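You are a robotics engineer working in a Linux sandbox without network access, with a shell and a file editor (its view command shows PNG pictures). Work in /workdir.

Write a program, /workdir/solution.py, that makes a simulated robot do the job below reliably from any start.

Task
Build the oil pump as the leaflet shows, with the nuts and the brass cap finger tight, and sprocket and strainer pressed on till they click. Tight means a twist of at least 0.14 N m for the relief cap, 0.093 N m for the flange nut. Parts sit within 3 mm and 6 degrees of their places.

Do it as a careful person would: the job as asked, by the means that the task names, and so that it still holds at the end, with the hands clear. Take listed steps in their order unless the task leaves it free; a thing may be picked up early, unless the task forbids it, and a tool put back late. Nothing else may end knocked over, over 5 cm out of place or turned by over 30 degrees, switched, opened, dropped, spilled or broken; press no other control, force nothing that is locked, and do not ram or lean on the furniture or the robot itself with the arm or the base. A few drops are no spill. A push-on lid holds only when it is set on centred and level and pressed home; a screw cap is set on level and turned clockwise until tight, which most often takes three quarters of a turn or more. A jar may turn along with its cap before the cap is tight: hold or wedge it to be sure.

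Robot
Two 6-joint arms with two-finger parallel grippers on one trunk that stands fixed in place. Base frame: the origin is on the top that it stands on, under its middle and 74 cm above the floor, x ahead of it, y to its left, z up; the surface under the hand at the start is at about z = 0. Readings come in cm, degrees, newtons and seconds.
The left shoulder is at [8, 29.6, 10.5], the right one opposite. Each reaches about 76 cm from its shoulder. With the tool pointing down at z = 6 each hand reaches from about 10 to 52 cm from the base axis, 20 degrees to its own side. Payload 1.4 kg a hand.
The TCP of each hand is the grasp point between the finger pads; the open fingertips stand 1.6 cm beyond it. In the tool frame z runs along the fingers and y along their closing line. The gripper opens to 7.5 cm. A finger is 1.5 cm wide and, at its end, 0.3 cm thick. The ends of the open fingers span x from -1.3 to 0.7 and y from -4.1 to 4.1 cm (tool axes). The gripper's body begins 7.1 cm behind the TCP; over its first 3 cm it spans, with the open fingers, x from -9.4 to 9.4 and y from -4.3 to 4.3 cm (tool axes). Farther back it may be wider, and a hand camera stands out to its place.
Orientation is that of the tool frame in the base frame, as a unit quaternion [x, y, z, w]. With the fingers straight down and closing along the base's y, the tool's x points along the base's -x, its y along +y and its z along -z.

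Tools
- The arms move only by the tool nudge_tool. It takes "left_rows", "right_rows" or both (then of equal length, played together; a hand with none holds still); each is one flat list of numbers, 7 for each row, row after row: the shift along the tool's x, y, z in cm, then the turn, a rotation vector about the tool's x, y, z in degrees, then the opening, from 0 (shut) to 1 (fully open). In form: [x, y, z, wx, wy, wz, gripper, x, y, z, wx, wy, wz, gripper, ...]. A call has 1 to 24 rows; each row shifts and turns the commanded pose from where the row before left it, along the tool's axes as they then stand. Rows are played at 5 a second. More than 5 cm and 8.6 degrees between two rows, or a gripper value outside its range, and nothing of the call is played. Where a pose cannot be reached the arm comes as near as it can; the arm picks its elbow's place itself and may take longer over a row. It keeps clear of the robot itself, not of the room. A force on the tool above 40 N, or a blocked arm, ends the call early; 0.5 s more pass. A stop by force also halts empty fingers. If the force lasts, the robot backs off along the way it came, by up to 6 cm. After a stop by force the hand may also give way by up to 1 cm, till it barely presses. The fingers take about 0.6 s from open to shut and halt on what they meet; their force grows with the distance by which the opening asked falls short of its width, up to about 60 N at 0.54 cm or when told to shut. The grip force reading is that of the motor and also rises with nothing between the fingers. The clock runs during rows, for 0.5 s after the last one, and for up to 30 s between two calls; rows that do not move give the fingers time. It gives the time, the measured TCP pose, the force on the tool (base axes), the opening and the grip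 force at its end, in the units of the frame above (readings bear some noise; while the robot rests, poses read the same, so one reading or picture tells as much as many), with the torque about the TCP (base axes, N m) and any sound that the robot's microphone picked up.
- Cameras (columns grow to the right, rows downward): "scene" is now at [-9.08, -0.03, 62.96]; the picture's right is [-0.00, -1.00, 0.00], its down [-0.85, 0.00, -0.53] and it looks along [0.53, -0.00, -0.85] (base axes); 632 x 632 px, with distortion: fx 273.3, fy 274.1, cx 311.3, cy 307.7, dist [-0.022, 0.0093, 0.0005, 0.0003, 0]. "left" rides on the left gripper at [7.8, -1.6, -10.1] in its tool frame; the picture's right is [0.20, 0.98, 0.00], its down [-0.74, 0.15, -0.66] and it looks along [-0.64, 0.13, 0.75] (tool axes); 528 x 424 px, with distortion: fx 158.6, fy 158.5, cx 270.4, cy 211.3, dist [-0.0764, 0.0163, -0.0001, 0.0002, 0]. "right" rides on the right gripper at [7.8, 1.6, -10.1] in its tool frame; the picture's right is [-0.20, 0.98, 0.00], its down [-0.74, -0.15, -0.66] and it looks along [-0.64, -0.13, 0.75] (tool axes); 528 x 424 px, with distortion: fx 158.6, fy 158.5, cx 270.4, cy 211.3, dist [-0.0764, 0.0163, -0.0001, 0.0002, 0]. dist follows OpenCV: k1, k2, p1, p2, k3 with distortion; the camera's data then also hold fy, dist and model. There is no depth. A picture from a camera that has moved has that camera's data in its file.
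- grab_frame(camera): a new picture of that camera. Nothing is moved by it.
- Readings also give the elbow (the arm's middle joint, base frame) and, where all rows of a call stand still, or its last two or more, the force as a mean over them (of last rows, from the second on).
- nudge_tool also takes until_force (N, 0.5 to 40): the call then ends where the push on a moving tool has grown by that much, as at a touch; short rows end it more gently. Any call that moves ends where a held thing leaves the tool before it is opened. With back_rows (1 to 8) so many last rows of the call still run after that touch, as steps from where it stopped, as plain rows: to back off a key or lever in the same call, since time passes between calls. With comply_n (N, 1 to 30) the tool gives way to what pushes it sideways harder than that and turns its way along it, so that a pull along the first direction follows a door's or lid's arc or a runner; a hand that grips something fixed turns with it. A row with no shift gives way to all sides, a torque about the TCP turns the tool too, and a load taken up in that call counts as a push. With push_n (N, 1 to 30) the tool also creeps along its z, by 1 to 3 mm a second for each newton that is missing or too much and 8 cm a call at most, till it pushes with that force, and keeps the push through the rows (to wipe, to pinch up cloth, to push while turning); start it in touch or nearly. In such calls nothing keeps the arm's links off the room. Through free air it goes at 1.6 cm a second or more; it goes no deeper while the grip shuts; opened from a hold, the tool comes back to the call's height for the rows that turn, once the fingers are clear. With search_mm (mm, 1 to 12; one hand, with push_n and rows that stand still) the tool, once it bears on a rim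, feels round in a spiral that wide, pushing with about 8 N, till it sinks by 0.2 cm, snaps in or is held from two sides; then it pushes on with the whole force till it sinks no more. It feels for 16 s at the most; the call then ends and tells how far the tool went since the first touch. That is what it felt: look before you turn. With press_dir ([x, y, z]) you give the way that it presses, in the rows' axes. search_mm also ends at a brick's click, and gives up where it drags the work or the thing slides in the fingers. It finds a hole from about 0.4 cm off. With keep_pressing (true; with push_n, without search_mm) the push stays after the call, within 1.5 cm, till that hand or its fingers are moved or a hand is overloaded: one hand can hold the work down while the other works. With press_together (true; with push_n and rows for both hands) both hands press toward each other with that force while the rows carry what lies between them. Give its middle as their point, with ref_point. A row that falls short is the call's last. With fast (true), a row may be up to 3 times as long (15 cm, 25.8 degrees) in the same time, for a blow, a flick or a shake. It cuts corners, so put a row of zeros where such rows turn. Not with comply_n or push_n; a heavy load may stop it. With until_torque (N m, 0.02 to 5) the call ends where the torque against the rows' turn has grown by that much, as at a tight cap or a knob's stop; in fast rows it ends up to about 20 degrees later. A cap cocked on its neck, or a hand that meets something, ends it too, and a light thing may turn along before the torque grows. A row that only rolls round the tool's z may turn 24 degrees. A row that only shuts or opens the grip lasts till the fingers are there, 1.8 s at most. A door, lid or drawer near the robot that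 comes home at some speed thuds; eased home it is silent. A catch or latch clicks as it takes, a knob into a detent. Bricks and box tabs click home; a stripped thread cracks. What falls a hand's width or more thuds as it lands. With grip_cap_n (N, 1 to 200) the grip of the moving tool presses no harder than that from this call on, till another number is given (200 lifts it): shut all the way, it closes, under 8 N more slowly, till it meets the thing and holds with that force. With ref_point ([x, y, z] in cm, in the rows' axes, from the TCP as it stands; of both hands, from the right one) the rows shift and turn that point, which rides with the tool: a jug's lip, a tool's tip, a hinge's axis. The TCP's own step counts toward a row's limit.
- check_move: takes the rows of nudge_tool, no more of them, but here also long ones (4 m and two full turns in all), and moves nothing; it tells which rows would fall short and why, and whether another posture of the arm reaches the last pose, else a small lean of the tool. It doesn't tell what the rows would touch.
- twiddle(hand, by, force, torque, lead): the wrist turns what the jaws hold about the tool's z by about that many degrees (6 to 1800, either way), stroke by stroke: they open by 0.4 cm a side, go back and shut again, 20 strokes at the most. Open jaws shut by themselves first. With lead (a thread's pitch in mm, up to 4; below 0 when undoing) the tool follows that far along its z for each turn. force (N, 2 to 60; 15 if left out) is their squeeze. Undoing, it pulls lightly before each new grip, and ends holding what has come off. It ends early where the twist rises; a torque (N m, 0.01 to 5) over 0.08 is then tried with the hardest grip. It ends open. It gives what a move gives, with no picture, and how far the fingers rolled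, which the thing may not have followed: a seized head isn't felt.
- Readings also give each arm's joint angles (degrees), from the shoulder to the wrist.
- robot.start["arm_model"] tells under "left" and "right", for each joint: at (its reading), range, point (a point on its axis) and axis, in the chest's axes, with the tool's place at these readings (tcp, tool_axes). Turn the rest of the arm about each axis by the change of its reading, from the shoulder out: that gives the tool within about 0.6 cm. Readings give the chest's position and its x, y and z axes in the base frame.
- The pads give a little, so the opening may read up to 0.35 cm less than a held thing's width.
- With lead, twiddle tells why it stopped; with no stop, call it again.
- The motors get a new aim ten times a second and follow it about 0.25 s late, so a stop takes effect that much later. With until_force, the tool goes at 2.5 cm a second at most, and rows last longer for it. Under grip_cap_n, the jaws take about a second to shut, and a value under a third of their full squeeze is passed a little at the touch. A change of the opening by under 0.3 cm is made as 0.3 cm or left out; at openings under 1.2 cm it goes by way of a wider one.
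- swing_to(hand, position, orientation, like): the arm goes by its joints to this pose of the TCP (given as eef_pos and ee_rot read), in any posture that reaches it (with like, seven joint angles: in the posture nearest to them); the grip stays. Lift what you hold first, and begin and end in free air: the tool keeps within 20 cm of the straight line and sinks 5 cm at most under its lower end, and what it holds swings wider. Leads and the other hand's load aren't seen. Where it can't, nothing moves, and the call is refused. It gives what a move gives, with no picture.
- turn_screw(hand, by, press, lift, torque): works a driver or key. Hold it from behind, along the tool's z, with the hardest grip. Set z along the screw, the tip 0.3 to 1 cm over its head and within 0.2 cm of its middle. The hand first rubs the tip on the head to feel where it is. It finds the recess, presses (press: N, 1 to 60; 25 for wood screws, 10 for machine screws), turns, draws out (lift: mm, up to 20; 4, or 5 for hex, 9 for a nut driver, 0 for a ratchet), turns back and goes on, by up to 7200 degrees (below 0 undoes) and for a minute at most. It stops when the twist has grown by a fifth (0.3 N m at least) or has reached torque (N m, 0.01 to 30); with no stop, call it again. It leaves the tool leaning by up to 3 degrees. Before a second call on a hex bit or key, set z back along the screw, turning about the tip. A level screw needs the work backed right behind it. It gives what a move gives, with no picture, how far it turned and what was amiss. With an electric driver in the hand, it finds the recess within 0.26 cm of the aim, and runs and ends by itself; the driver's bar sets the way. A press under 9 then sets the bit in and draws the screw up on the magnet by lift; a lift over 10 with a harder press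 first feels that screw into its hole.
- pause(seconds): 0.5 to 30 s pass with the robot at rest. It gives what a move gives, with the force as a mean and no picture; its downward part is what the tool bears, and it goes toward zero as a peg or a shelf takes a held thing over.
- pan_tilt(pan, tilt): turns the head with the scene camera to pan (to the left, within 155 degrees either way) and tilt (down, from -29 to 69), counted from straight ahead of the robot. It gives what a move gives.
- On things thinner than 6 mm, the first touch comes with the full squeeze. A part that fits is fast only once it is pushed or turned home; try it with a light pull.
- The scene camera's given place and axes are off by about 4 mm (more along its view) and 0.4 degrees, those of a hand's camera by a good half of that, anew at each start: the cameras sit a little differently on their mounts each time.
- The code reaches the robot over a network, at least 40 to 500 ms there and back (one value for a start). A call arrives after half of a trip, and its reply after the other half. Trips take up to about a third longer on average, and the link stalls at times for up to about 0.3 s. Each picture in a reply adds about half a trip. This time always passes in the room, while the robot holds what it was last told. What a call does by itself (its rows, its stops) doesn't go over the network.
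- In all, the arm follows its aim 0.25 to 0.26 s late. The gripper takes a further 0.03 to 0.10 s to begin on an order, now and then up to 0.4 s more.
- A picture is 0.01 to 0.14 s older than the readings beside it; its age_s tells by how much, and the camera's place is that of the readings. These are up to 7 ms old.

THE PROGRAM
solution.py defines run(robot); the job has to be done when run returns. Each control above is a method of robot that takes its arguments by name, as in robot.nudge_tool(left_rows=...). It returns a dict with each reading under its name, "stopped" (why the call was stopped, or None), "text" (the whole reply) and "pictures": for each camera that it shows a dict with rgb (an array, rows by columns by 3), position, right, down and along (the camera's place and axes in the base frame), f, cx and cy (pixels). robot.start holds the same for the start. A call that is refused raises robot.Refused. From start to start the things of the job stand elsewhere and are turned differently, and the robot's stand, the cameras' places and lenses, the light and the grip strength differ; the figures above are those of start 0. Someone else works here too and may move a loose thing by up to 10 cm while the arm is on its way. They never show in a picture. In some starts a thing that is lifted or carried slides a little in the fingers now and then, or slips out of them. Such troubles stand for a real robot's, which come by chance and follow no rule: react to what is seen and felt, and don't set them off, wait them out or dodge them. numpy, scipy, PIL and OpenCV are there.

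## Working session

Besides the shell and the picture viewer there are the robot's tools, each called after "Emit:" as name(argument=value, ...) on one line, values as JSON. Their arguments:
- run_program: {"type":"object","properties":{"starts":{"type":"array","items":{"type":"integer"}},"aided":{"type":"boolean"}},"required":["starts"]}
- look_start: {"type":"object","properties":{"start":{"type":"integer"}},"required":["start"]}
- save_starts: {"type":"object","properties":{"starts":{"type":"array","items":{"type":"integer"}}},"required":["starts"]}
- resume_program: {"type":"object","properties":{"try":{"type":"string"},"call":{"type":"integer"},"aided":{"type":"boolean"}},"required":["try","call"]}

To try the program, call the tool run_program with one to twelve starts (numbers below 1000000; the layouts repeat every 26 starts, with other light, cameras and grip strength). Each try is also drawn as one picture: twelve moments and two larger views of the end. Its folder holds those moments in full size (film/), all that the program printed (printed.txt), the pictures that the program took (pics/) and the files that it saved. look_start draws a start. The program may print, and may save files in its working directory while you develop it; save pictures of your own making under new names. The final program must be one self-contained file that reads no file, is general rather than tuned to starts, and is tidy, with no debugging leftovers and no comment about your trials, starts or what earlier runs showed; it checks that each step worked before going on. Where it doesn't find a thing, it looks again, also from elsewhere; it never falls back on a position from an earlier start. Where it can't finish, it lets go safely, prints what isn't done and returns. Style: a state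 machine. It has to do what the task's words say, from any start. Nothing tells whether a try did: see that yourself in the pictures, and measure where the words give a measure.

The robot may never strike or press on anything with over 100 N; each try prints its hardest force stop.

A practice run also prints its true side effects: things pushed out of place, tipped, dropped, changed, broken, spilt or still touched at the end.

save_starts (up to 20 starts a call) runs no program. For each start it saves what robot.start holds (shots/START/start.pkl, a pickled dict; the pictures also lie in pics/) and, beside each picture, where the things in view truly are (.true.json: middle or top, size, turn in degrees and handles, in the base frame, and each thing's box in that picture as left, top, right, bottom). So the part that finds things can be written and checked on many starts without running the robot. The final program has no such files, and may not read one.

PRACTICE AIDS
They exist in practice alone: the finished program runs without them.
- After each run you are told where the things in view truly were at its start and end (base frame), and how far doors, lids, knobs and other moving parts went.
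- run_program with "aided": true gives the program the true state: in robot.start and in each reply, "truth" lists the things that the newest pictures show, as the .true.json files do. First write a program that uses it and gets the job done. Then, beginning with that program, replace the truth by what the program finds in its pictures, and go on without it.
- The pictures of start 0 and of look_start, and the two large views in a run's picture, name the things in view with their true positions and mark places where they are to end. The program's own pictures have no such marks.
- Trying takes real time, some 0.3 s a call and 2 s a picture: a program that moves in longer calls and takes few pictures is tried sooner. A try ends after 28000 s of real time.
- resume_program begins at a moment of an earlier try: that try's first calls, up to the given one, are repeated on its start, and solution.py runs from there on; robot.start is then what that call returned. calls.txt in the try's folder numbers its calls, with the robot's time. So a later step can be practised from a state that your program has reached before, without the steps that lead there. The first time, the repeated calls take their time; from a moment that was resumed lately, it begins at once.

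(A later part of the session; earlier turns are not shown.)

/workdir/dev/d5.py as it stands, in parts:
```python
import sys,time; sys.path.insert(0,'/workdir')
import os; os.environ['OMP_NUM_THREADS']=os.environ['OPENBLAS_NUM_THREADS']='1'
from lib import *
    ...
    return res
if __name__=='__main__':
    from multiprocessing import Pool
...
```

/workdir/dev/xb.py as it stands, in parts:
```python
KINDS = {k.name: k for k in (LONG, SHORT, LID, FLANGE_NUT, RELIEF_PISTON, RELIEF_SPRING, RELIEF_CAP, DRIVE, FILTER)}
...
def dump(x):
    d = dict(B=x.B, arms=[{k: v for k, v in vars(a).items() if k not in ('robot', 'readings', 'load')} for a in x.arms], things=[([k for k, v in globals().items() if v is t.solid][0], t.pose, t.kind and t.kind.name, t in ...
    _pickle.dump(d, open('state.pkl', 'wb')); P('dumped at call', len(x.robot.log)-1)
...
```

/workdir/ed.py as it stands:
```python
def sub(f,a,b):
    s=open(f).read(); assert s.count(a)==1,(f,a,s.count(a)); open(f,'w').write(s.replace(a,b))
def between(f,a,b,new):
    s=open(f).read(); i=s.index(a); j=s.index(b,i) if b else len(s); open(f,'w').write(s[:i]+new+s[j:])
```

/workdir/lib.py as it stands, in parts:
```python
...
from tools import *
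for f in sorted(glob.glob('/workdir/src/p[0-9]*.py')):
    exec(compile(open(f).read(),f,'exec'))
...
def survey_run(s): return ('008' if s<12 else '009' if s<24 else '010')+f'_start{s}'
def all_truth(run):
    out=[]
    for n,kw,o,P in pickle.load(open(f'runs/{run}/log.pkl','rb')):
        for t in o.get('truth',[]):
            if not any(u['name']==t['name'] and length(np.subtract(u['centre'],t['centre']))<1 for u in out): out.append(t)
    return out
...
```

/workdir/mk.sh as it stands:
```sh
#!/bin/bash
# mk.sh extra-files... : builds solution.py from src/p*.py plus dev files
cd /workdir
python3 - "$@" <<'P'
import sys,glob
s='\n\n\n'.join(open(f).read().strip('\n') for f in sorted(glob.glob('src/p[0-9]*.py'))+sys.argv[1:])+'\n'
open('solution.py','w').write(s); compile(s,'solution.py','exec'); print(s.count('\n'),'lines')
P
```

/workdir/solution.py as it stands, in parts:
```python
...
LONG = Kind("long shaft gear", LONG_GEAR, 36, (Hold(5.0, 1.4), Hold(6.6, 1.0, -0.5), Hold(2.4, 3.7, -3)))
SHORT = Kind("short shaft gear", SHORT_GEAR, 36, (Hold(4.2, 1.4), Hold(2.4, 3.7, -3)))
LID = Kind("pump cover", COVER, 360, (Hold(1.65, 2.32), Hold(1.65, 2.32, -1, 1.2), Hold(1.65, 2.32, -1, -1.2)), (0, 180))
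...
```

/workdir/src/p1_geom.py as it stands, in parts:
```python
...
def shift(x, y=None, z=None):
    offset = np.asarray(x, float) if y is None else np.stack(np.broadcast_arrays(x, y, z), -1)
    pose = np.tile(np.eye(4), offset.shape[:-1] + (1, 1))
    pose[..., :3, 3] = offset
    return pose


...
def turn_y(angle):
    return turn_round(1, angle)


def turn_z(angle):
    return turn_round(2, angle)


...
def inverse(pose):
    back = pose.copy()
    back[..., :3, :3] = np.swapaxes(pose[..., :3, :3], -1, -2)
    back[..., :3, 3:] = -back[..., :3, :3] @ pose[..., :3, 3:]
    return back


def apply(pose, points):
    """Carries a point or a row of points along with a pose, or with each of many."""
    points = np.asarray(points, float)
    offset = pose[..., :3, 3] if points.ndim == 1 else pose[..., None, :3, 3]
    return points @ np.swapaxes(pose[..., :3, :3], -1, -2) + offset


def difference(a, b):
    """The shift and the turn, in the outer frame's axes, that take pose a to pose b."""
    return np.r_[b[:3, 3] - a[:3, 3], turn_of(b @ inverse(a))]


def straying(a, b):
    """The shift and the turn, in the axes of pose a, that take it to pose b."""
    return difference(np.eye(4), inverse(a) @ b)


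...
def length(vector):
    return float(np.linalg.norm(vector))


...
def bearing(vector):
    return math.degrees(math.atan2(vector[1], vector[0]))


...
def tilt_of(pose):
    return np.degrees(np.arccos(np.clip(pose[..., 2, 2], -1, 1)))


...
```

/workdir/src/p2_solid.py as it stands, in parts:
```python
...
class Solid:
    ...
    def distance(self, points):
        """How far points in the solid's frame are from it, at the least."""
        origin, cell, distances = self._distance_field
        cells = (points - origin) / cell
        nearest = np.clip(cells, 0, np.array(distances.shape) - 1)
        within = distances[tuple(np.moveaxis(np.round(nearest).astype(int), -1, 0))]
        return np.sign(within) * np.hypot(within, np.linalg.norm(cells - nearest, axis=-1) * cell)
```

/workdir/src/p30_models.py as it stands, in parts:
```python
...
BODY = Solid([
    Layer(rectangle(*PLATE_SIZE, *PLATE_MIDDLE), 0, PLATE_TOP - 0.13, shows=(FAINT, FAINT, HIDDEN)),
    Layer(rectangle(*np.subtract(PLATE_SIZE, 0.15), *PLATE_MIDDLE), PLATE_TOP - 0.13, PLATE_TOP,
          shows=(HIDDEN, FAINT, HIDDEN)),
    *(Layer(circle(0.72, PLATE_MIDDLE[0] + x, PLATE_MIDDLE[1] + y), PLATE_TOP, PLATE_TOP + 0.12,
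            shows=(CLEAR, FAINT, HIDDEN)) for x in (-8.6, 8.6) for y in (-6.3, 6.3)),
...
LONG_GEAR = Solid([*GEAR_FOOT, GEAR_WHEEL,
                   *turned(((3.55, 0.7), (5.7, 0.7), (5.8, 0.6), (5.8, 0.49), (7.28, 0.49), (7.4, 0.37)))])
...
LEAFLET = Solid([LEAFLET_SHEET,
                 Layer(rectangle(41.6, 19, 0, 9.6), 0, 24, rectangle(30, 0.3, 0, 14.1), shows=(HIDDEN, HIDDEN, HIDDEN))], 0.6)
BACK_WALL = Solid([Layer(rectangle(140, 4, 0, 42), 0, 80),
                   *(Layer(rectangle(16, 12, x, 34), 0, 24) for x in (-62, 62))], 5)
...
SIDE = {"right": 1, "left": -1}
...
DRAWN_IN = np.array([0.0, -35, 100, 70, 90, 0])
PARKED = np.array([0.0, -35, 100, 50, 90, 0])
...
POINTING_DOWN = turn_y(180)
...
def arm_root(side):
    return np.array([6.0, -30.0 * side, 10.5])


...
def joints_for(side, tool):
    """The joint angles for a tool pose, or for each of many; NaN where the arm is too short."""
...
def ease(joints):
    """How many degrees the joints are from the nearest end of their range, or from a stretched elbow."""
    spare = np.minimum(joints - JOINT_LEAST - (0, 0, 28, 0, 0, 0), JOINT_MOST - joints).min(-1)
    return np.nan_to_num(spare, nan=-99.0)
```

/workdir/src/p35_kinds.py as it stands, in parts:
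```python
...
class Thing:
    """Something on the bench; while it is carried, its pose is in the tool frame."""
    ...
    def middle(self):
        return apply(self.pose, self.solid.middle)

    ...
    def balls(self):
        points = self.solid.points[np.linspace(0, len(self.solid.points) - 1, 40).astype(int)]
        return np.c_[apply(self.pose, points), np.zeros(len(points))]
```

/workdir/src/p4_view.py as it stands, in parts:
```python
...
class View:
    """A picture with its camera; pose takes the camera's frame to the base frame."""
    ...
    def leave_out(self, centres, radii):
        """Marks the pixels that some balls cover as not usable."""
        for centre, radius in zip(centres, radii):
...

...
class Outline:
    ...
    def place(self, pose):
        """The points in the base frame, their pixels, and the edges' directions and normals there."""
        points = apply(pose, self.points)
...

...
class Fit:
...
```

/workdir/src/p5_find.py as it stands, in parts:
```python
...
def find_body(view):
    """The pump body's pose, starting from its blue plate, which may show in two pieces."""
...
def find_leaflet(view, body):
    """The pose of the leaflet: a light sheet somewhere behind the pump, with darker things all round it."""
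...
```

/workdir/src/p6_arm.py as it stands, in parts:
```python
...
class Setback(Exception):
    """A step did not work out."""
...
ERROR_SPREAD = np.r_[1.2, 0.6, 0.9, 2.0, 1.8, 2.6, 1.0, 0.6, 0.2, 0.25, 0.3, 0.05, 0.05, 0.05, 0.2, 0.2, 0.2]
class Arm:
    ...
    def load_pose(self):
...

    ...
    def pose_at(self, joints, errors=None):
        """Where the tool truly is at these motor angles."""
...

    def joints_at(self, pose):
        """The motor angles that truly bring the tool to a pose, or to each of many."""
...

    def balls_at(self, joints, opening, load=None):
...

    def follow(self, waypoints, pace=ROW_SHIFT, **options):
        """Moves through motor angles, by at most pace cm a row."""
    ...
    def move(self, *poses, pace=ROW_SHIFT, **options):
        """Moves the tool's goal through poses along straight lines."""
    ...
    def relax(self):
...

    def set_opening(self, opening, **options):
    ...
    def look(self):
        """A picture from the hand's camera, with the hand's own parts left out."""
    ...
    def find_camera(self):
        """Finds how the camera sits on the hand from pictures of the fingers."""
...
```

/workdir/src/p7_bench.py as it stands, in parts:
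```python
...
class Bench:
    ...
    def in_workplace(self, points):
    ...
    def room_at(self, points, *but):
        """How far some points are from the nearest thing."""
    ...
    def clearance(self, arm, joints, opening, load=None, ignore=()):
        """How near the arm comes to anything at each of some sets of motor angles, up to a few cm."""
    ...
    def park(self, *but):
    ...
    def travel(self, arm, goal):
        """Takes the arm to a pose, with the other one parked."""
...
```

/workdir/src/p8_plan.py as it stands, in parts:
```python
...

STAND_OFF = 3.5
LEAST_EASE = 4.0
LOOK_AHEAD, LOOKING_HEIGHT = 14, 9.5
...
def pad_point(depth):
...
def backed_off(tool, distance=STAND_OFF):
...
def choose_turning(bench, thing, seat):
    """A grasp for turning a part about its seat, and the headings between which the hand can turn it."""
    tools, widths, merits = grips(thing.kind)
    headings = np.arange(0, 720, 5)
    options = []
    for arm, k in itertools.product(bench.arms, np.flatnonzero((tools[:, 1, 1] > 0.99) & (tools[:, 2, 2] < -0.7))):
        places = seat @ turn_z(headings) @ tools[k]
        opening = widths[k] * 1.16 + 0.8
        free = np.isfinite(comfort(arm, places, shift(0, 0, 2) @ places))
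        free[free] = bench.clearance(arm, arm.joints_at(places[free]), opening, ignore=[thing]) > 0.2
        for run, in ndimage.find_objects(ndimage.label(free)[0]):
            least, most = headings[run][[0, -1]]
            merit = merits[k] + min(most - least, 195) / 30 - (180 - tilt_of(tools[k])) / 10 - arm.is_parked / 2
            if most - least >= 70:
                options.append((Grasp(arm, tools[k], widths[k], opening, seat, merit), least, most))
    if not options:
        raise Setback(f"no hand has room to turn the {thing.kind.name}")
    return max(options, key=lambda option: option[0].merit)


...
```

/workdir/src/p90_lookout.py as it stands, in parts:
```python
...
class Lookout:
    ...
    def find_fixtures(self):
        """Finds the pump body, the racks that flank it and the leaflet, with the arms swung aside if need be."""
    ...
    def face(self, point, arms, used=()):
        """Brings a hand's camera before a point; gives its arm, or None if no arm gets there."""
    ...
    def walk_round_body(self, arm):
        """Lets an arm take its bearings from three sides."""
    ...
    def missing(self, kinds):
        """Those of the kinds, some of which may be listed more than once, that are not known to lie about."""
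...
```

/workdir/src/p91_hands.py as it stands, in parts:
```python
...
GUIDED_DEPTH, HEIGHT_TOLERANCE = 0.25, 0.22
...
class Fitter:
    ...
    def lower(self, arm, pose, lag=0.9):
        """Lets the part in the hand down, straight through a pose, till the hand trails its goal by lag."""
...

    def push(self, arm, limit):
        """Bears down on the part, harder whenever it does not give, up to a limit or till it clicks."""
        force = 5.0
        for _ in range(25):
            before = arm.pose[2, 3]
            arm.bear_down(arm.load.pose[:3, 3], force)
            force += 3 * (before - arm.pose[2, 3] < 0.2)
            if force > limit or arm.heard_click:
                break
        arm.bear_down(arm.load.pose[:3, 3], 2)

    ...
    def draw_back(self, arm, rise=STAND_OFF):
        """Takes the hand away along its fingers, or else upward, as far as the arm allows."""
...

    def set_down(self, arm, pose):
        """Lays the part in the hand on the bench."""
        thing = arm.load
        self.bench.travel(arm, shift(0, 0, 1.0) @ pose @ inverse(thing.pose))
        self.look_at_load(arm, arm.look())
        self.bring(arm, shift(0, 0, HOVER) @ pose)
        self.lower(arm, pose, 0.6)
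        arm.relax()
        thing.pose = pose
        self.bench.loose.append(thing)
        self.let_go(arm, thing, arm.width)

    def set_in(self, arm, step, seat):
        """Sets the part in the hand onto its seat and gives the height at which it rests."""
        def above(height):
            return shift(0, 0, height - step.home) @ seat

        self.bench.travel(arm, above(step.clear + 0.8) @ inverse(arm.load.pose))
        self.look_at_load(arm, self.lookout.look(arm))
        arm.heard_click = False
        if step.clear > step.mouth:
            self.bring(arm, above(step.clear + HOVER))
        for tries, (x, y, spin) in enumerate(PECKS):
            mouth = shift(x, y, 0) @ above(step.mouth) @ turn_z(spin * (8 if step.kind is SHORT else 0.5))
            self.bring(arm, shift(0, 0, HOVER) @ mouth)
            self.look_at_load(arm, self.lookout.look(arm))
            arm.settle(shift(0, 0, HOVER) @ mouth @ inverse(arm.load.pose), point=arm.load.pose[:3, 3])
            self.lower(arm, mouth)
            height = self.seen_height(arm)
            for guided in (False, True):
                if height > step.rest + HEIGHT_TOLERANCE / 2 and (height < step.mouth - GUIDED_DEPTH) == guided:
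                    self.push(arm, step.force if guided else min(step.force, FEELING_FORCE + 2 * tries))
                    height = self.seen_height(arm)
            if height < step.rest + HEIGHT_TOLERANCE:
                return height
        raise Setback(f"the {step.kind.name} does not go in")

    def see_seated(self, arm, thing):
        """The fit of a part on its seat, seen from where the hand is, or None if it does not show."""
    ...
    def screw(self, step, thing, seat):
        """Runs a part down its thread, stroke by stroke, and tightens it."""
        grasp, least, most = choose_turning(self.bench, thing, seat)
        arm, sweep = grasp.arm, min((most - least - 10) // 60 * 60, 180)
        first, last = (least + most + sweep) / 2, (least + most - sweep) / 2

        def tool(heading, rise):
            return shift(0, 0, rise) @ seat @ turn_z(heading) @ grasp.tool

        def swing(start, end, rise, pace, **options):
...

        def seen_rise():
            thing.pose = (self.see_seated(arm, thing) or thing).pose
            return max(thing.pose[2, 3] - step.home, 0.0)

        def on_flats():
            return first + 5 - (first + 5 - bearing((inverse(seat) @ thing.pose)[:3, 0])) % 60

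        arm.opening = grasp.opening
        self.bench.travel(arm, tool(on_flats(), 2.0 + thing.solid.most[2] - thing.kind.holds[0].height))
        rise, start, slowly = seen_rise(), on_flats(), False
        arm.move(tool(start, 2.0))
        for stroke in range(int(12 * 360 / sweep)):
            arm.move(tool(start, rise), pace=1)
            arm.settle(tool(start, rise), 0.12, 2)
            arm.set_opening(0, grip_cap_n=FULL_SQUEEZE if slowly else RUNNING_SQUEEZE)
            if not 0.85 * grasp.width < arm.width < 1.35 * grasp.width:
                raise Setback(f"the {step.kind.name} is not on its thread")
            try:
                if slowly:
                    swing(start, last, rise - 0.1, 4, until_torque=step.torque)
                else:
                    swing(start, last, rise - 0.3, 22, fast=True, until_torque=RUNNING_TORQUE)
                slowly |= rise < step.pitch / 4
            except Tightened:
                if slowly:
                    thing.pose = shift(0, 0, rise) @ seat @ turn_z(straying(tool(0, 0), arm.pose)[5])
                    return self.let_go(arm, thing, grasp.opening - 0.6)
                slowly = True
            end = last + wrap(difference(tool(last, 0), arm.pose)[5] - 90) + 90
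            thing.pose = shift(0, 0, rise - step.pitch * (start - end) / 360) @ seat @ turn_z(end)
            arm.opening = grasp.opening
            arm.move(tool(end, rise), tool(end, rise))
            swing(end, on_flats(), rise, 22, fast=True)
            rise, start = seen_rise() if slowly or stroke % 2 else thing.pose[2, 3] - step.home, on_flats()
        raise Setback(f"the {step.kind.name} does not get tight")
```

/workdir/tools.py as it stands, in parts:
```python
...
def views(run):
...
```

```bash
cd /workdir && python3 - <<'E'
from ed import *
f='src/p91_hands.py'
between(f,'        def seen_rise():','            arm.move(tool(start, rise), pace=1)','''        def look():
            seen = straying(thing.pose, (self.see_seated(arm, thing) or thing).pose)
            thing.pose = thing.pose @ shift(0, 0, seen[2]) @ turn_z(seen[5] * (abs(seen[5]) > 10))

        def on_flats():
            return first + 5 - (first + 5 - bearing((inverse(seat) @ thing.pose)[:3, 0])) % 60

        arm.opening, slowly = grasp.opening, False
        self.bench.travel(arm, tool(on_flats(), TURNING_STAND_OFF))
        look()
        arm.move(tool(on_flats(), TURNING_STAND_OFF))
        for stroke in range(int(12 * 360 / sweep)):
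            start, rise = on_flats(), max(thing.pose[2, 3] - step.home, 0.0)
''')
sub(f,'''            rise, start = seen_rise() if slowly or stroke % 2 else thing.pose[2, 3] - step.home, on_flats()
''','''            if slowly or stroke % 2:
                look()
''')
sub(f,"def push(self, arm, limit):","def push(self, arm, step, limit):")
sub(f,"or arm.heard_click:","or (step.clicks and arm.heard_click):")
sub(f,"self.push(arm, step.force if","self.push(arm, step, step.force if")
f='src/p8_plan.py'
sub(f,"shift(0, 0, 2) @ places))\n        free[free]","shift(0, 0, TURNING_STAND_OFF) @ places))\n        free[free]")
sub(f,"STAND_OFF = 3.5\n","STAND_OFF, TURNING_STAND_OFF = 3.5, 3.0\n")
E
cat > src/p92_job.py <<'E'
# ---------------------------------------------------------------------------
# The state machine
# ---------------------------------------------------------------------------

SETBACKS_ALLOWED = 9


class State(Enum):
    GET_READY = auto()
    SEARCH = auto()
    INSPECT = auto()
    TAKE = auto()
    SET_DOWN = auto()
    SET_IN = auto()
    PRESS = auto()
    LET_GO = auto()
    SCREW = auto()
    CHECK = auto()
    RECOVER = auto()
    FINISH = auto()
    DONE = auto()


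class Job:
    """Each state has a method of its name that does its work and gives the next state."""

    def __init__(self, robot):
        readings = dict(robot.start)
        self.robot = robot
        self.bench = Bench([Arm(robot, readings, name) for name in SIDE])
        self.lookout = Lookout(robot, self.bench)
        self.fitter = Fitter(self.bench, self.lookout)
        self.to_do = list(STEPS)
        self.thing = self.grasp = self.taken_from = None
        self.setbacks = 0

    def run(self):
        state = State.GET_READY
        while state is not State.DONE and self.setbacks < 2 * SETBACKS_ALLOWED:
            try:
                state = getattr(self, state.name.lower())()
            except (Setback, self.robot.Refused, np.linalg.LinAlgError, cv2.error) as trouble:
                print(f"Setback in {state.name}: {trouble}")
                self.setbacks += 1
                state = State.RECOVER
        print("Not done: " + ", ".join(step.kind.name for step in self.to_do) if self.to_do else "The pump is built.")

    @property
    def step(self):
        return self.to_do[0]

    @property
    def arm(self):
        return self.grasp.arm

    def seats(self):
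        """The poses in which the step's part may end."""
        body, headings = self.bench.body.pose, np.array(ALL_ROUND)
        if self.step.kind is LID:
            headings = np.zeros(1)
        elif self.step.kind is SHORT:
            mate = next(thing for thing in self.bench.fixed if thing.kind is LONG)
            headings = np.arange(SHORT.period / 2, 360, SHORT.period) - bearing((inverse(body) @ mate.pose)[:3, 0])
        return body @ shift(*self.step.place, self.step.home) @ turn_z(headings)

    def plan(self, things, arms):
        """One of the things with a grasp that takes it to its seat, or else to a better place on the bench."""
        for choose, thing in itertools.product((choose_grasp, choose_relay), things):
            grasp = thing.kind is self.step.kind and choose(self.bench, thing, self.seats(),
                                                            self.step.clear + 0.8 - self.step.home, arms)
            if grasp:
                return thing, grasp
        return None, None

    def get_ready(self):
        for arm in self.bench.arms:
            heading = turn_z(arm.joints[0] * arm.side)
            over_bench = shift(*arm_root(arm.side)[:2], 13) @ heading @ shift(17, 0, 0) @ turn_y(5) @ POINTING_DOWN
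            arm.follow([joints_for(arm.side, over_bench)])
            arm.find_camera()
            arm.follow([np.r_[arm.aim[0], DRAWN_IN[1:]], PARKED])
        self.lookout.find_fixtures()
        for arm in self.bench.arms:
            self.lookout.walk_round_body(arm)
        return State.SEARCH

    def search(self):
        if self.lookout.missing([self.step.kind]):
            self.lookout.search([step.kind for step in self.to_do])
        if self.lookout.missing([self.step.kind]):
            self.setbacks += SETBACKS_ALLOWED // 3
            raise Setback(f"the {self.step.kind.name} is not to be found")
        return State.INSPECT

    def inspect(self):
        things = sorted((thing for thing in self.bench.loose if thing.kind is self.step.kind),
                        key=lambda thing: -thing.support)
        thing, grasp = self.plan(things, self.bench.arms)
        arm, parts = self.lookout.inspect((thing or things[0]).middle, [grasp.arm] if grasp else self.bench.arms)
        self.thing, self.grasp = self.plan(parts, [arm])
        if self.grasp is None:
            raise Setback(f"there is no {self.step.kind.name} to be gripped where it was seen")
        return State.TAKE

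    def take(self):
        self.taken_from = self.thing.pose
        self.fitter.take(self.thing, self.grasp)
        for_seat = length(self.grasp.target[:3, 3] - self.seats()[0, :3, 3]) < 0.1
        return State.SET_IN if for_seat else State.SET_DOWN

    def set_down(self):
        self.fitter.set_down(self.grasp)
        self.setbacks += 1
        return State.SEARCH if self.setbacks <= SETBACKS_ALLOWED else State.FINISH

    def set_in(self):
        self.fitter.set_in(self.arm, self.step, self.grasp.target)
        return State.PRESS if self.step.clicks else State.LET_GO

    def press(self):
        if not self.arm.heard_click:
            self.fitter.push(self.arm, self.step, self.step.force)
        if not self.arm.heard_click:
            raise Setback(f"the {self.step.kind.name} did not click")
        return State.LET_GO

    def let_go(self):
        self.arm.relax()
        left = straying(self.grasp.target, self.arm.load_pose)
        self.thing.pose = self.grasp.target @ shift(0, 0, max(left[2], 0)) @ turn_z(left[5])
        self.bench.fixed.append(self.thing)
        self.fitter.let_go(self.arm, self.thing, self.grasp.width)
        return State.SCREW if self.step.pitch else State.CHECK

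    def screw(self):
        self.grasp = self.fitter.screw(self.step, self.thing, self.grasp.target)
        return State.CHECK

    def check(self):
        found = self.fitter.see_seated(self.arm, self.thing)
        if found and found.pose[2, 3] > self.step.home + HEIGHT_TOLERANCE:
            print("HIGH", self.step.kind.name, found.pose[2, 3])
        self.thing.pose = self.grasp.target @ turn_z(straying(self.grasp.target, (found or self.thing).pose)[5])
        self.to_do.pop(0)
        self.thing, self.setbacks = None, 0
        return State.SEARCH if self.to_do else State.FINISH

    def recover(self):
        if self.bench.body is None:
            return State.GET_READY if self.setbacks < 3 else State.DONE
        for arm in self.bench.arms:
            if not arm.is_parked:
                arm.relax()
                if arm.load is None or arm.width < 0.25:
                    arm.load = None
                    arm.set_opening(arm.width + 1.0)
                self.fitter.draw_back(arm)
            if arm.load:
                self.grasp.target = self.taken_from
                return State.SET_DOWN
        if not self.to_do or self.setbacks > SETBACKS_ALLOWED:
            return State.FINISH
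        if self.thing in self.bench.fixed:
            return State.SCREW if self.step.pitch else State.CHECK
        return State.SEARCH

    def finish(self):
        self.bench.park()
        return State.DONE


def run(robot):
    Job(robot).run()
E
python3 - <<'E'
from ed import *
f='src/p91_hands.py'
sub(f,'''    def set_down(self, arm, pose):
        """Lays the part in the hand on the bench."""
        thing = arm.load
''','''    def set_down(self, grasp):
        """Lays the part in the hand on the bench: as planned or, if it has slid too far for that, as it hangs."""
        arm, thing, pose = grasp.arm, grasp.arm.load, grasp.target
        joints = arm.joints_at(pose @ inverse(thing.pose))
        if not (ease(joints) > 2 and self.bench.clearance(arm, joints, grasp.width)[0] > -0.1):
            pose = pose @ grasp.tool @ thing.pose
            pose = shift(0, 0, -apply(pose, thing.solid.corners)[:, 2].min()) @ pose
''')
sub(f,'''                    return self.let_go(arm, thing, grasp.opening - 0.6)
''','''                    self.let_go(arm, thing, grasp.opening - 0.6)
                    return grasp
''')
sub(f,"and tightens it.\"\"\"","and tightens it. Gives the grasp that did it.\"\"\"")
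sub(f,"onto its seat and gives the height at which it rests.","onto its seat.")
sub(f,"                return height\n","                return\n")
E
cat > dev/trace.py <<'E'
import pickle as _pickle, time as _time, traceback as _tb
np.set_printoptions(suppress=True, linewidth=200)
_TR = open('trace.txt', 'w')
def _f(x):
    if isinstance(x, (np.ndarray, float, np.floating)): return np.round(np.asarray(x, float), 2).tolist()
    return x
def P(*a): print(f'[{len(REC.log)-1} {REC.t:.0f}]', *map(_f, a), flush=True, file=_TR)
class Recorder:
    def __init__(s, robot):
        s.r = robot; s.start = robot.start; s.Refused = robot.Refused; s.log = []; s.t = 0; s.truth = []; globals()['REC'] = s; s.keep('start', {}, robot.start)
    def keep(s, name, kw, o):
        pics = {c: {k: v for k, v in p.items() if k != 'rgb'} for c, p in (o.get('pictures') or {}).items()}
        s.log.append((name, kw, {k: v for k, v in o.items() if k != 'pictures'}, pics))
        s.t = o.get('t', s.t)
        if 'truth' in o: s.truth = o['truth']
        if o.get('heard'): P('HEARD', o['heard'])
        if o.get('stopped') and 'torque grew' not in o['stopped']: P('STOP', o['stopped'][:110])
        for k in o:
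            if 'out of reach' in k: P('SHORT', k[:5], o[k], o[k.split()[0]+'_joint angles'])
        return o
    def __getattr__(s, name):
        def call(**kw):
            try: o = getattr(s.r, name)(**kw)
            except s.Refused as e:
                s.log.append((name, kw, {'refused': str(e)}, {})); P('REFUSED', name, str(e)[:150]); raise
            return s.keep(name, kw, o)
        return call
def _wrap(cls, name, after=None, before=None):
    old = getattr(cls, name)
    def new(*a, **k):
        pre = before(*a, **k) if before else None
        r = old(*a, **k)
        if after: after(r, pre, *a, **k)
        return r
    setattr(cls, name, new)
def _tru(kind, near):
    ts = [t for t in REC.truth if t['name'] == kind.name]
    if not ts: return ''
    t = min(ts, key=lambda t: length(np.subtract(t['centre'], near))); return ('T', t['centre'], t['yaw'], t['tilt'])
def _state(name):
    old = getattr(Job, name)
    def new(j):
        P('==', name.upper(), j.step.kind.name if j.to_do else '')
        try: r = old(j)
        except Exception as e:
            P('!! SETBACK', type(e).__name__, str(e)[:150], [f'{x.name}:{x.lineno}' for x in _tb.extract_tb(e.__traceback__) if x.name != 'new'][1:]); raise
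        if name == 'inspect':
            g = j.grasp; P('  grasp', g.arm.name, 'lean', float(180-tilt_of(g.tool)), 'w', g.width, g.opening, 'merit', g.merit, 'q', g.arm.joints_at(j.thing.pose @ g.tool).round(), g.arm.joints_at(g.target @ g.tool).round(), 'to', g.target[:3, 3])
        if name == 'get_ready': P('  body', j.bench.body.pose[:2, 3], bearing(j.bench.body.pose[:3, 0]), [a.errors[:11].round(1).tolist() for a in j.bench.arms])
        return r
    setattr(Job, name, new)
for _s in State:
    if _s is not State.DONE: _state(_s.name.lower())
_FITS = []
_fit0 = fit
def fit(*a, **k):
    r = _fit0(*a, **k); _FITS.append(round(r.support, 2)); return r
def _F(arm): return np.r_[arm.readings[arm.name+'_contact_force'], arm.readings[arm.name+'_ft_torque'][2]]
_mark = lambda *a, **k: len(_FITS)
_wrap(Lookout, 'inspect', lambda r, _, s, p, arms: P('  inspect', p[:2].round(), r[0] and r[0].name, [(t.kind.name, _f(t.middle), round(float(tilt_of(t.pose))), round(t.support, 2)) for t in r[1]]))
_wrap(Arm, 'take_bearings', lambda r, pre, a, *x: (not r or length(difference(pre[0], a.pose)[:3]) > .15) and P('   bearings', r, _FITS[pre[1]:], difference(pre[0], a.pose)), lambda a, *x: (a.pose, _mark()))
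_wrap(Fitter, 'take', lambda r, pre, s, t, g: P('  took', _FITS[pre:], g.arm.width, 'slip', (t.pose @ g.tool)[:3, 3]), _mark)
_wrap(Fitter, 'look_at_load', lambda r, pre, s, a, v: P('   inhand', _FITS[pre[1]:], a.width, straying(shift(pad_point(.25)), a.load.pose @ inverse(pre[0]) @ shift(pad_point(.25)))), lambda s, a, v: (a.load.pose, _mark()))
_wrap(Fitter, 'lower', lambda r, pre, s, a, p, *x: P('   lowered', pre, '->', difference(p, a.load_pose), _F(a)), lambda s, a, p, *x: difference(p, a.load_pose)[:3])
_wrap(Fitter, 'seen_height', lambda r, _, s, a: P('   height', r, a.load_pose[2, 3], _tru(a.load.kind, a.pose[:3, 3])))
_wrap(Arm, 'bear_down', lambda r, _, a, p, F: P('    bear', F, a.load_pose[2, 3] if a.load else a.pose[2, 3], _F(a)))
_wrap(Fitter, 'see_seated', lambda r, pre, s, a, t: P('   seated', _FITS[pre:][-2:], r and (r.count, _f(r.pose[2, 3]), _f(straying(t.pose, r.pose))), _tru(t.kind, t.middle)), _mark)
_mv0 = Arm.move
def _mv(a, *p, **k):
    if 'until_torque' not in k: return _mv0(a, *p, **k)
    w, f0, T, st = a.width, _F(a)[3], a.pose, 'STOP'
    try: _mv0(a, *p, **k); st = ''
    finally: P('   stroke', 'fast' if 'fast' in k else 'slow', st, round(difference(T, a.pose)[5]), 'w', w, a.width, 'tq', f0, _F(a), difference(a.goal, a.pose)[:3])
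Arm.move = _mv
def run(robot):
    robot = Recorder(robot); t0 = _time.time()
    try:
        globals()['JOB'] = Job(robot); JOB.run()
    except Exception: P(_tb.format_exc()); raise
    finally:
        _pickle.dump(robot.log, open('log.pkl', 'wb')); P('END', _time.time()-t0, _time.process_time())
E
cat > dev/fake.py <<'E'
"""Offline run of the state machine with an ideal robot and perfect sight: tests planning and routes."""
import sys,os; os.environ['OMP_NUM_THREADS']=os.environ['OPENBLAS_NUM_THREADS']='1'; sys.path.insert(0,'/workdir')
import lib,time,traceback
from lib import *
KN={k.name:k for k in KINDS}
def layout(s):
    f=f'tmp/layout{s}.pkl'
    if not os.path.exists(f):
        V=views(survey_run(s));v=View(V[10][1]);o=V[10][2]
        for h in SIDE:
            a=Arm(None,o,h); v.leave_out(*a.balls_at(a.joints,7.5))
        B=find_body(v);L=find_leaflet(v,B);tr=[]
        for t in all_truth(survey_run(s)):
            if t['name'] in KN and sum(u['name']==t['name'] for u in tr)<(3 if 'nut' in t['name'] else 1): tr.append(t)
        pickle.dump((B,L,tr),open(f,'wb'))
    return pickle.load(open(f,'rb'))
def true_thing(t,rng):
    k=KN[t['name']]; tilt=t['tilt'] if t['tilt']>5 else 0
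    T=turn_z(t['yaw'] if not tilt else rng.uniform(0,360))@turn_y(tilt)@turn_z(k.period/2*(tilt>0))@shift(-k.solid.middle)
    return Thing(k.solid,shift(*t['centre'][:2],-apply(T,k.solid.corners)[:,2].min())@T,k)
class Robot:
    class Refused(Exception): pass
    def __init__(s,n): s.start=pickle.load(open(f'shots/{n}/start.pkl','rb'))
ROWS=[0]
def play(a,path,options): a.aim=path[-1]; a.q=path[-1]; ROWS[0]+=len(path)+2
Arm._play=play
j0=Arm.joints.fget
Arm.joints=property(lambda a: a.q if hasattr(a,'q') else j0(a))
Arm.width=property(lambda a: a.opening if a.opening else getattr(a,'w',0))
def one(arg):
    s,seed,mod=arg; rng=np.random.default_rng(seed*100+s); B,L,tr=layout(s); out=[]; lib.print=lambda *a: out.append(' '.join(map(str,a)))
    job=Job(Robot(s)); b=job.bench; t0=time.time(); ROWS[0]=0
    for a in b.arms: a.errors[:11]+=rng.normal(size=11)*ERROR_SPREAD[:11]*(seed>0)
    def ready(j):
        for a in b.arms: a.aim=a.q=PARKED
        b.body=Thing(BODY,B); b.fixed+=[b.body,Thing(LEAFLET,L),*(Thing(r,B@p) for r,p in RACKS)]; b.bounds.append(Thing(BACK_WALL,B))
        for t in tr:
            for i in range(200):
                u=dict(t)
                if mod: u['centre']=np.array(t['centre'])+rng.normal(size=3)*5
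                if mod==2 and t['name'].split()[-1] in ('gear','piston','spring','cap') and rng.random()<.4: u['tilt']=rng.choice([x for x in KN[t['name']].tilts if 0<x<180])
                th=true_thing(u,rng)
                if b.room_at(th.balls()[:,:3]).min()>(1 if mod else 0) and b.in_workplace(th.middle) and (not mod or (min(length(th.middle-arm_root(x)) for x in (1,-1))<62 and apply(inverse(L),th.middle)[1]<5)): break
            b.loose.append(th)
        for a in b.arms:
            eyes=[]
            while len(eyes)<3 and job.lookout.face(b.body.middle,[a],eyes): eyes.append((a.pose@a.mount)[:3,3])
            d=[round(length(e-b.body.middle)) for e in eyes]
            if len(d)<3 or max(d)>25: out.append(f'{a.name} body views {d}')
        for th in list(b.loose): insp_(job.lookout,th.middle,b.arms)
        job.to_do=[st for i,st in enumerate(STEPS) if sum(x.kind is st.kind for x in STEPS[:i+1])<=sum(t.kind is st.kind for t in b.loose) and not (st.kind is SHORT and not any(t.kind is LONG for t in b.loose))]
        return State.SEARCH
    def insp_(l,place,arms):
        arm=l.face(place,arms)
        if not arm: out.append(f'no view {place.round()}'); return None,[]
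        l.face(place,[arm],[(arm.pose@arm.mount)[:3,3]])
        return arm,[t for t in b.loose if length(t.middle-place)<2]
    def take(f,t,g):
        a=g.arm;a.opening=g.opening;b.travel(a,backed_off(t.pose@g.tool));a.move(t.pose@g.tool);a.w=g.width;a.opening=0
        if g.merit<-3 or g.target[2,3]<.1 or length(g.target[:2,3]-B[:2,3])>8: out.append(f"{t.kind.name.split()[-2 if 'gear' in t.kind.name else -1]} {t.middle[:2].round()} tilt {tilt_of(t.pose):.0f} {a.name[0]} m{g.merit:.1f} {'RELAY' if length(g.target[:2,3]-B[:2,3])>8 else ''}")
        t.pose=inverse(g.tool);b.loose.remove(t);a.load=t;a.move(shift(0,0,2)@a.goal)
    def set_in(f,a,st,seat):
        b.travel(a,shift(0,0,st.clear+.8-st.home)@seat@inverse(a.load.pose));a.move(shift(0,0,st.rest-st.home)@seat@inverse(a.load.pose));a.heard_click=True
    def screw(f,st,t,seat):
        g,lo,hi=choose_turning(b,t,seat);a=g.arm;a.opening=g.opening;lean=180-tilt_of(g.tool)
        if hi-lo<130 or lean>16: out.append(f'screw span {hi-lo} lean {lean:.0f}')
        b.travel(a,shift(0,0,3)@seat@turn_z(hi-5)@g.tool);a.move(*(seat@turn_z(np.linspace(hi-5,lo+5,12))@g.tool));t.pose=seat;f.let_go(a,t,g.opening-.6);return g
    Job.get_ready=ready;Lookout.inspect=insp_;Lookout.search=lambda *a:None;Fitter.take=take;Fitter.set_in=set_in;Fitter.screw=screw
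    Fitter.see_seated=lambda f,a,t,*x: Fit(t.pose,1,100,None);Fitter.look_at_load=lambda *a:None;Arm.look=lambda a:None;Fitter.lower=lambda f,a,p,*x:a.move(p@inverse(a.load.pose))
    rec=Job.recover
    def recover(j):
        ts=[t for t in b.loose if j.to_do and t.kind is j.step.kind]
        if ts: out[-1]+=f' {ts[0].middle[:2].round()} tilt {tilt_of(ts[0].pose):.0f} room {b.room_at(ts[0].balls()[:,:3],ts[0]).min():.1f}'
        for a in b.arms: a.load=None;a.aim=a.q=PARKED
        if j.to_do and j.to_do.pop(0).kind is LONG: b.fixed.append(Thing(LONG_GEAR,B@shift(-1.6,0,1.2),LONG))
        j.setbacks=0
        return State.SEARCH if j.to_do else State.DONE
    Job.recover=recover
    try: job.run()
    except Exception: out.append(traceback.format_exc())
    Job.recover=rec
    return f'{s}/{seed} B{B[:2,3].round()} n{len(tr)} {time.time()-t0:.0f}s {ROWS[0]//5}s: '+' | '.join(o for o in out if o!='The pump is built.').replace('Setback in ','!').replace('to be gripped where it was seen','')
if __name__=='__main__':
    from multiprocessing import Pool
    seed,mod=int(sys.argv[1]),int(sys.argv[2]); ss=[int(x) for x in sys.argv[3:]] or range(26)
    for r in Pool(2).imap(one,[(s,seed,mod) for s in ss]): print(r,flush=True)
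E
./mk.sh dev/trace.py && time python3 dev/fake.py 0 0 5 8
```

```text
2108 lines
5/0 B[39.  5.] n11 19s 311s: !TAKE: the left arm has no free way [17. -4.] tilt 0 room 4.3
8/0 B[39.  5.] n11 19s 332s: 
real	0m21.660s
user	0m41.049s
sys	0m0.779s
```

```bash
cd /workdir && time python3 dev/fake.py 0 0
```

```text
0/0 B[38. -5.] n11 15s 316s: !SET_IN: the right arm has no free way | cover [38. 17.] tilt 0 r m-6.3  | !TAKE: the left arm has no free way [ 31. -14.] tilt 76 room 2.1
1/0 B[48. 15.] n11 26s 273s: !SET_IN: the left arm has no free way [31. -1.] tilt 0 room 2.0 | screw span 110 lean 15 | !INSPECT: there is no oil strainer  [60. 10.] tilt 76 room 0.1
2/0 B[42.  7.] n11 22s 313s: !SET_IN: the left arm has no free way [ 33. -20.] tilt 0 room 4.4
3/0 B[34. -1.] n11 29s 346s: !TAKE: the right arm has no free way [13. 20.] tilt 0 room 0.5
4/0 B[38. 34.] n11 23s 306s: right body views [23, 23, 30] | strainer [53. 40.] tilt 76 l m-3.0 
5/0 B[39.  5.] n11 25s 311s: !TAKE: the left arm has no free way [17. -4.] tilt 0 room 4.3
6/0 B[40. -5.] n11 19s 327s: 
7/0 B[ 39. -15.] n11 21s 249s: cover [51. 28.] tilt 0 l m4.1 RELAY | cover [30. 40.] tilt 0 l m4.6 RELAY | cover [30. 40.] tilt 0 l m4.6 RELAY | cover [30. 40.] tilt 0 l m4.6 RELAY | cover [30. 40.] tilt 0 l m4.6 RELAY | cover [30. 40.] tilt 0 l m4.6 RELAY | cover [30. 40.] tilt 0 l m4.6 RELAY | cover [30. 40.] tilt 0 l m4.6 RELAY | cover [30. 40.] tilt 0 l m4.6 RELAY | cover [30. 40.] tilt 0 l m4.6 RELAY | Not done: pump cover, flange nut, flange nut, flange nut, relief piston, relief spring, relief cap, drive sprocket, oil strainer
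8/0 B[39.  5.] n11 14s 332s: 
9/0 B[39. -6.] n11 19s 315s: 
10/0 B[39. -5.] n11 16s 315s: shaft [36. 22.] tilt 90 l m-4.7 
11/0 B[25. 41.] n11 26s 318s: right body views [30, 40, 30]
12/0 B[38.  5.] n11 17s 335s: 
13/0 B[29. 40.] n11 16s 334s: right body views [30, 40, 40]
14/0 B[34. 35.] n11 16s 333s: right body views [23, 30, 30] | strainer [14. 21.] tilt 76 l m-4.1 
15/0 B[38. 35.] n11 14s 313s: right body views [23, 30, 23] | strainer [ 9. 56.] tilt 76 l m-3.2 
16/0 B[39. -6.] n11 12s 315s: !SET_IN: the right arm has no free way
17/0 B[38.  5.] n11 18s 335s: cover [19.  9.] tilt 0 l m-5.8 
18/0 B[39. 39.] n11 16s 312s: right body views [30, 30, 30] | shaft [36. 60.] tilt 90 l m-3.6 RELAY | cover [53. 58.] tilt 0 l m-4.2  | !INSPECT: there is no flange nut  [41. 19.] tilt 0 room -0.1 | strainer [26. 39.] tilt 76 l m-3.4 
19/0 B[40. 41.] n11 19s 297s: right body views [30, 40, 30] | !INSPECT: there is no drive sprocket  [59. 73.] tilt 0 room 9.3
20/0 B[39.  5.] n11 17s 313s: 
21/0 B[35. 35.] n11 15s 352s: right body views [23, 30, 30] | strainer [15. 24.] tilt 76 l m-5.4 RELAY
22/0 B[41. 15.] n11 20s 299s: strainer [60. 12.] tilt 76 l m-3.9 RELAY | !SET_DOWN: the left arm has no free way
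23/0 B[ 38. -15.] n11 21s 243s: cover [27. 32.] tilt 0 l m4.0 RELAY | cover [30. 32.] tilt 0 l m4.5 RELAY | cover [30. 32.] tilt 0 l m4.5 RELAY | cover [30. 32.] tilt 0 l m4.5 RELAY | cover [30. 32.] tilt 0 l m4.5 RELAY | cover [30. 32.] tilt 0 l m4.5 RELAY | cover [30. 32.] tilt 0 l m4.5 RELAY | cover [30. 32.] tilt 0 l m4.5 RELAY | cover [30. 32.] tilt 0 l m4.5 RELAY | cover [30. 32.] tilt 0 l m4.5 RELAY | Not done: pump cover, flange nut, flange nut, flange nut, relief piston, relief spring, relief cap, drive sprocket, oil strainer
24/0 B[ 45. -11.] n11 17s 314s: screw span 110 lean 15
25/0 B[38.  5.] n11 19s 299s: !INSPECT: there is no pump cover  [72.  8.] tilt 0 room 5.8 | !SET_IN: the right arm has no free way [ 40. -12.] tilt 0 room 2.3
real	4m34.329s
user	8m41.077s
sys	0m4.334s
```

```bash
cd /workdir && cat > tmp/r.py <<'E'
import sys; sys.path.insert(0,'/workdir/dev'); sys.path.insert(0,'/workdir')
from fake import *
old=Bench.route
def why(b,a,q,op):
    c,r=a.balls_at(q,op,a.load);o=[]
    for t in b.fixed+b.loose+b.feet+b.bounds:
        d=(t.solid.distance(apply(inverse(t.pose),c))-r)[4:];o.append((round(d.min(),2),[k for k,v in vars(lib).items() if v is t.solid][0],int(d.argmin())+4))
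    return b.clearance(a,q,op,a.load).round(2),min(o),len(c)
def route(b,a,g):
    try: return old(b,a,g)
    except NoWay:
        op=a.width if a.load else max(a.width,a.opening)
        for q in (a.aim,g):
            T=a.pose_at(q); print(q.round(),T[:3,3].round(),why(b,a,q,op),[ (b.clearance(a,np.nan_to_num(a.joints_at(shift(0,0,h)@T)),op,a.load).round(2)[0], round(ease(a.joints_at(shift(0,0,h)@T)))) for h in (1,2,4,8)])
        raise
Bench.route=route
for s in map(int,sys.argv[3:]): one((s,int(sys.argv[1]),int(sys.argv[2])));print()
E
python3 tmp/r.py 0 0 0 1 2 3 > tmp/o1 & python3 tmp/r.py 0 0 5 16 22 25 > tmp/o2; wait; cat tmp/o1 tmp/o2 | sed 's/np.float64//g'
```

```text
[ 83.  49.  48.  55. 102.  23.] [14. 24.  7.] (array([-0.26]), ((0.74), 'ARM_FOOT', 36), 145) [((-0.69), 15), ((-0.99), 11), ((-1.16), 0), ((-2.92), -99)]
[40. 12. 97. 41. 87. -4.] [37. -4. 11.] (array([1.67]), ((1.67), 'BODY', 116), 145) [((2.01), 45), ((2.35), 42), ((3.0), 38), ((3.0), 28)]
[ 63.  43.  48.  72. 107.  44.] [ 30. -13.  11.] (array([2.9]), ((3.89), 'STRAINER', 49), 105) [((2.31), 13), ((1.98), 8), ((0.07), -10), ((-2.92), -99)]
[ 75.  47.  57.  57. 112. -39.] [ 27. -16.   6.] (array([1.09]), ((1.35), 'STRAINER', 48), 105) [((0.25), 25), ((-0.55), 22), ((-1.96), 16), ((-2.48), -7)]

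[68. 50. 54. 47. 96. 12.] [ 28. -21.   4.] (array([2.]), ((3.42), 'CAP', 59), 145) [((3.0), 21), ((3.0), 19), ((1.44), 12), ((-2.92), -99)]
[14. 26. 80. 43. 89. -1.] [52. 19. 10.] (array([0.9]), ((0.9), 'BODY', 139), 145) [((1.52), 43), ((2.01), 40), ((3.0), 36), ((3.0), 25)]

[ 83.  30.  84.  52.  84. -22.] [ 11. -12.   4.] (array([1.06]), ((1.06), 'POLE', 6), 145) [((1.03), 34), ((1.01), 32), ((1.06), 28), ((1.17), 18)]
[25. 34. 66. 65. 88. -5.] [45. 11. 10.] (array([0.88]), ((0.88), 'BODY', 139), 145) [((1.51), 20), ((2.0), 18), ((3.0), 12), ((3.0), -3)]

[ 38.  33.  64.  86.  97. 108.] [37. -3. 11.] (array([1.7]), ((1.7), 'COVER', 49), 105) [((2.44), 0), ((3.0), -3), ((3.0), -9), ((-1.3), -27)]
[101. -43. 135.  69.  98.  26.] [  4. -18.  10.] (array([1.57]), ((2.18), 'ARM_FOOT', 46), 105) [((2.01), 17), ((2.45), 15), ((3.0), 11), ((3.0), 4)]
[ 73.  36.  63.  58.  61. -49.] [16. 18. 10.] (array([1.89]), ((5.05), 'POLE', 5), 105) [((1.73), 28), ((1.69), 25), ((1.3), 20), ((0.55), -3)]
[83. 51. 45. 71. 97. 31.] [12. 19.  6.] (array([0.61]), ((1.11), 'ARM_FOOT', 19), 105) [((0.56), 11), ((0.03), 7), ((-0.86), -8), ((-2.92), -99)]

[69. 13. 92. 64. 99. 41.] [18. -3. 11.] (array([1.91]), ((1.91), 'POLE', 46), 105) [((1.91), 22), ((1.91), 20), ((1.91), 15), ((1.91), 5)]
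[ 72.  18.  97.  60. 103.  68.] [17. -4.  6.] (array([0.85]), ((0.85), 'POLE', 46), 105) [((0.85), 26), ((0.85), 24), ((0.85), 19), ((0.57), 10)]

[ 73.  50.  44.  64.  82. -18.] [21. 20.  7.] (array([-0.36]), ((4.74), 'ARM_FOOT', 33), 145) [((-0.89), 10), ((-1.3), 5), ((-2.92), -99), ((-2.92), -99)]
[35. 16. 90. 52. 91.  4.] [39. -8. 11.] (array([0.89]), ((0.89), 'LONG_GEAR', 122), 145) [((0.92), 34), ((1.32), 32), ((2.24), 27), ((3.0), 17)]

[78. 29. 72. 59. 88. -2.] [ 15. -13.  10.] (array([2.99]), ((3.13), 'POLE', 6), 105) [((2.96), 27), ((3.0), 25), ((3.0), 19), ((3.0), 7)]
[78. 35. 62. 72. 99. 42.] [ 15. -13.  10.] (array([1.58]), ((1.58), 'POLE', 46), 105) [((1.58), 14), ((1.58), 11), ((1.25), 5), ((-2.92), -99)]
[78. 29. 72. 59. 88. -2.] [ 15. -13.  10.] (array([2.99]), ((3.13), 'POLE', 6), 105) [((2.96), 27), ((3.0), 25), ((3.0), 19), ((3.0), 7)]
[78. 35. 62. 72. 99. 42.] [ 15. -13.  10.] (array([1.58]), ((1.58), 'POLE', 46), 105) [((1.58), 14), ((1.58), 11), ((1.25), 5), ((-2.92), -99)]
[ 17.  50.  57.  35. 102.  38.] [63. 13.  5.] (array([2.]), ((2.7), 'BODY', 46), 145) [((2.8), 25), ((3.0), 23), ((3.0), 18), ((3.0), 0)]
[63. 59. 43. 39. 87. 20.] [ 32. -26.   4.] (array([1.]), ((4.24), 'SMALL_RACK', 46), 145) [((2.0), 10), ((2.08), 7), ((0.25), -3), ((-2.92), -99)]

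[118. -39. 150.  45. 110.  40.] [  1. -14.   4.] (array([1.49]), ((1.61), 'ARM_FOOT', 46), 145) [((1.61), 27), ((1.61), 29), ((1.75), 33), ((2.17), 25)]
[47. 39. 60. 50. 90.  2.] [42.  8. 10.] (array([0.88]), ((0.88), 'BODY', 139), 145) [((1.51), 27), ((2.0), 24), ((3.0), 17), ((-2.92), -99)]
```

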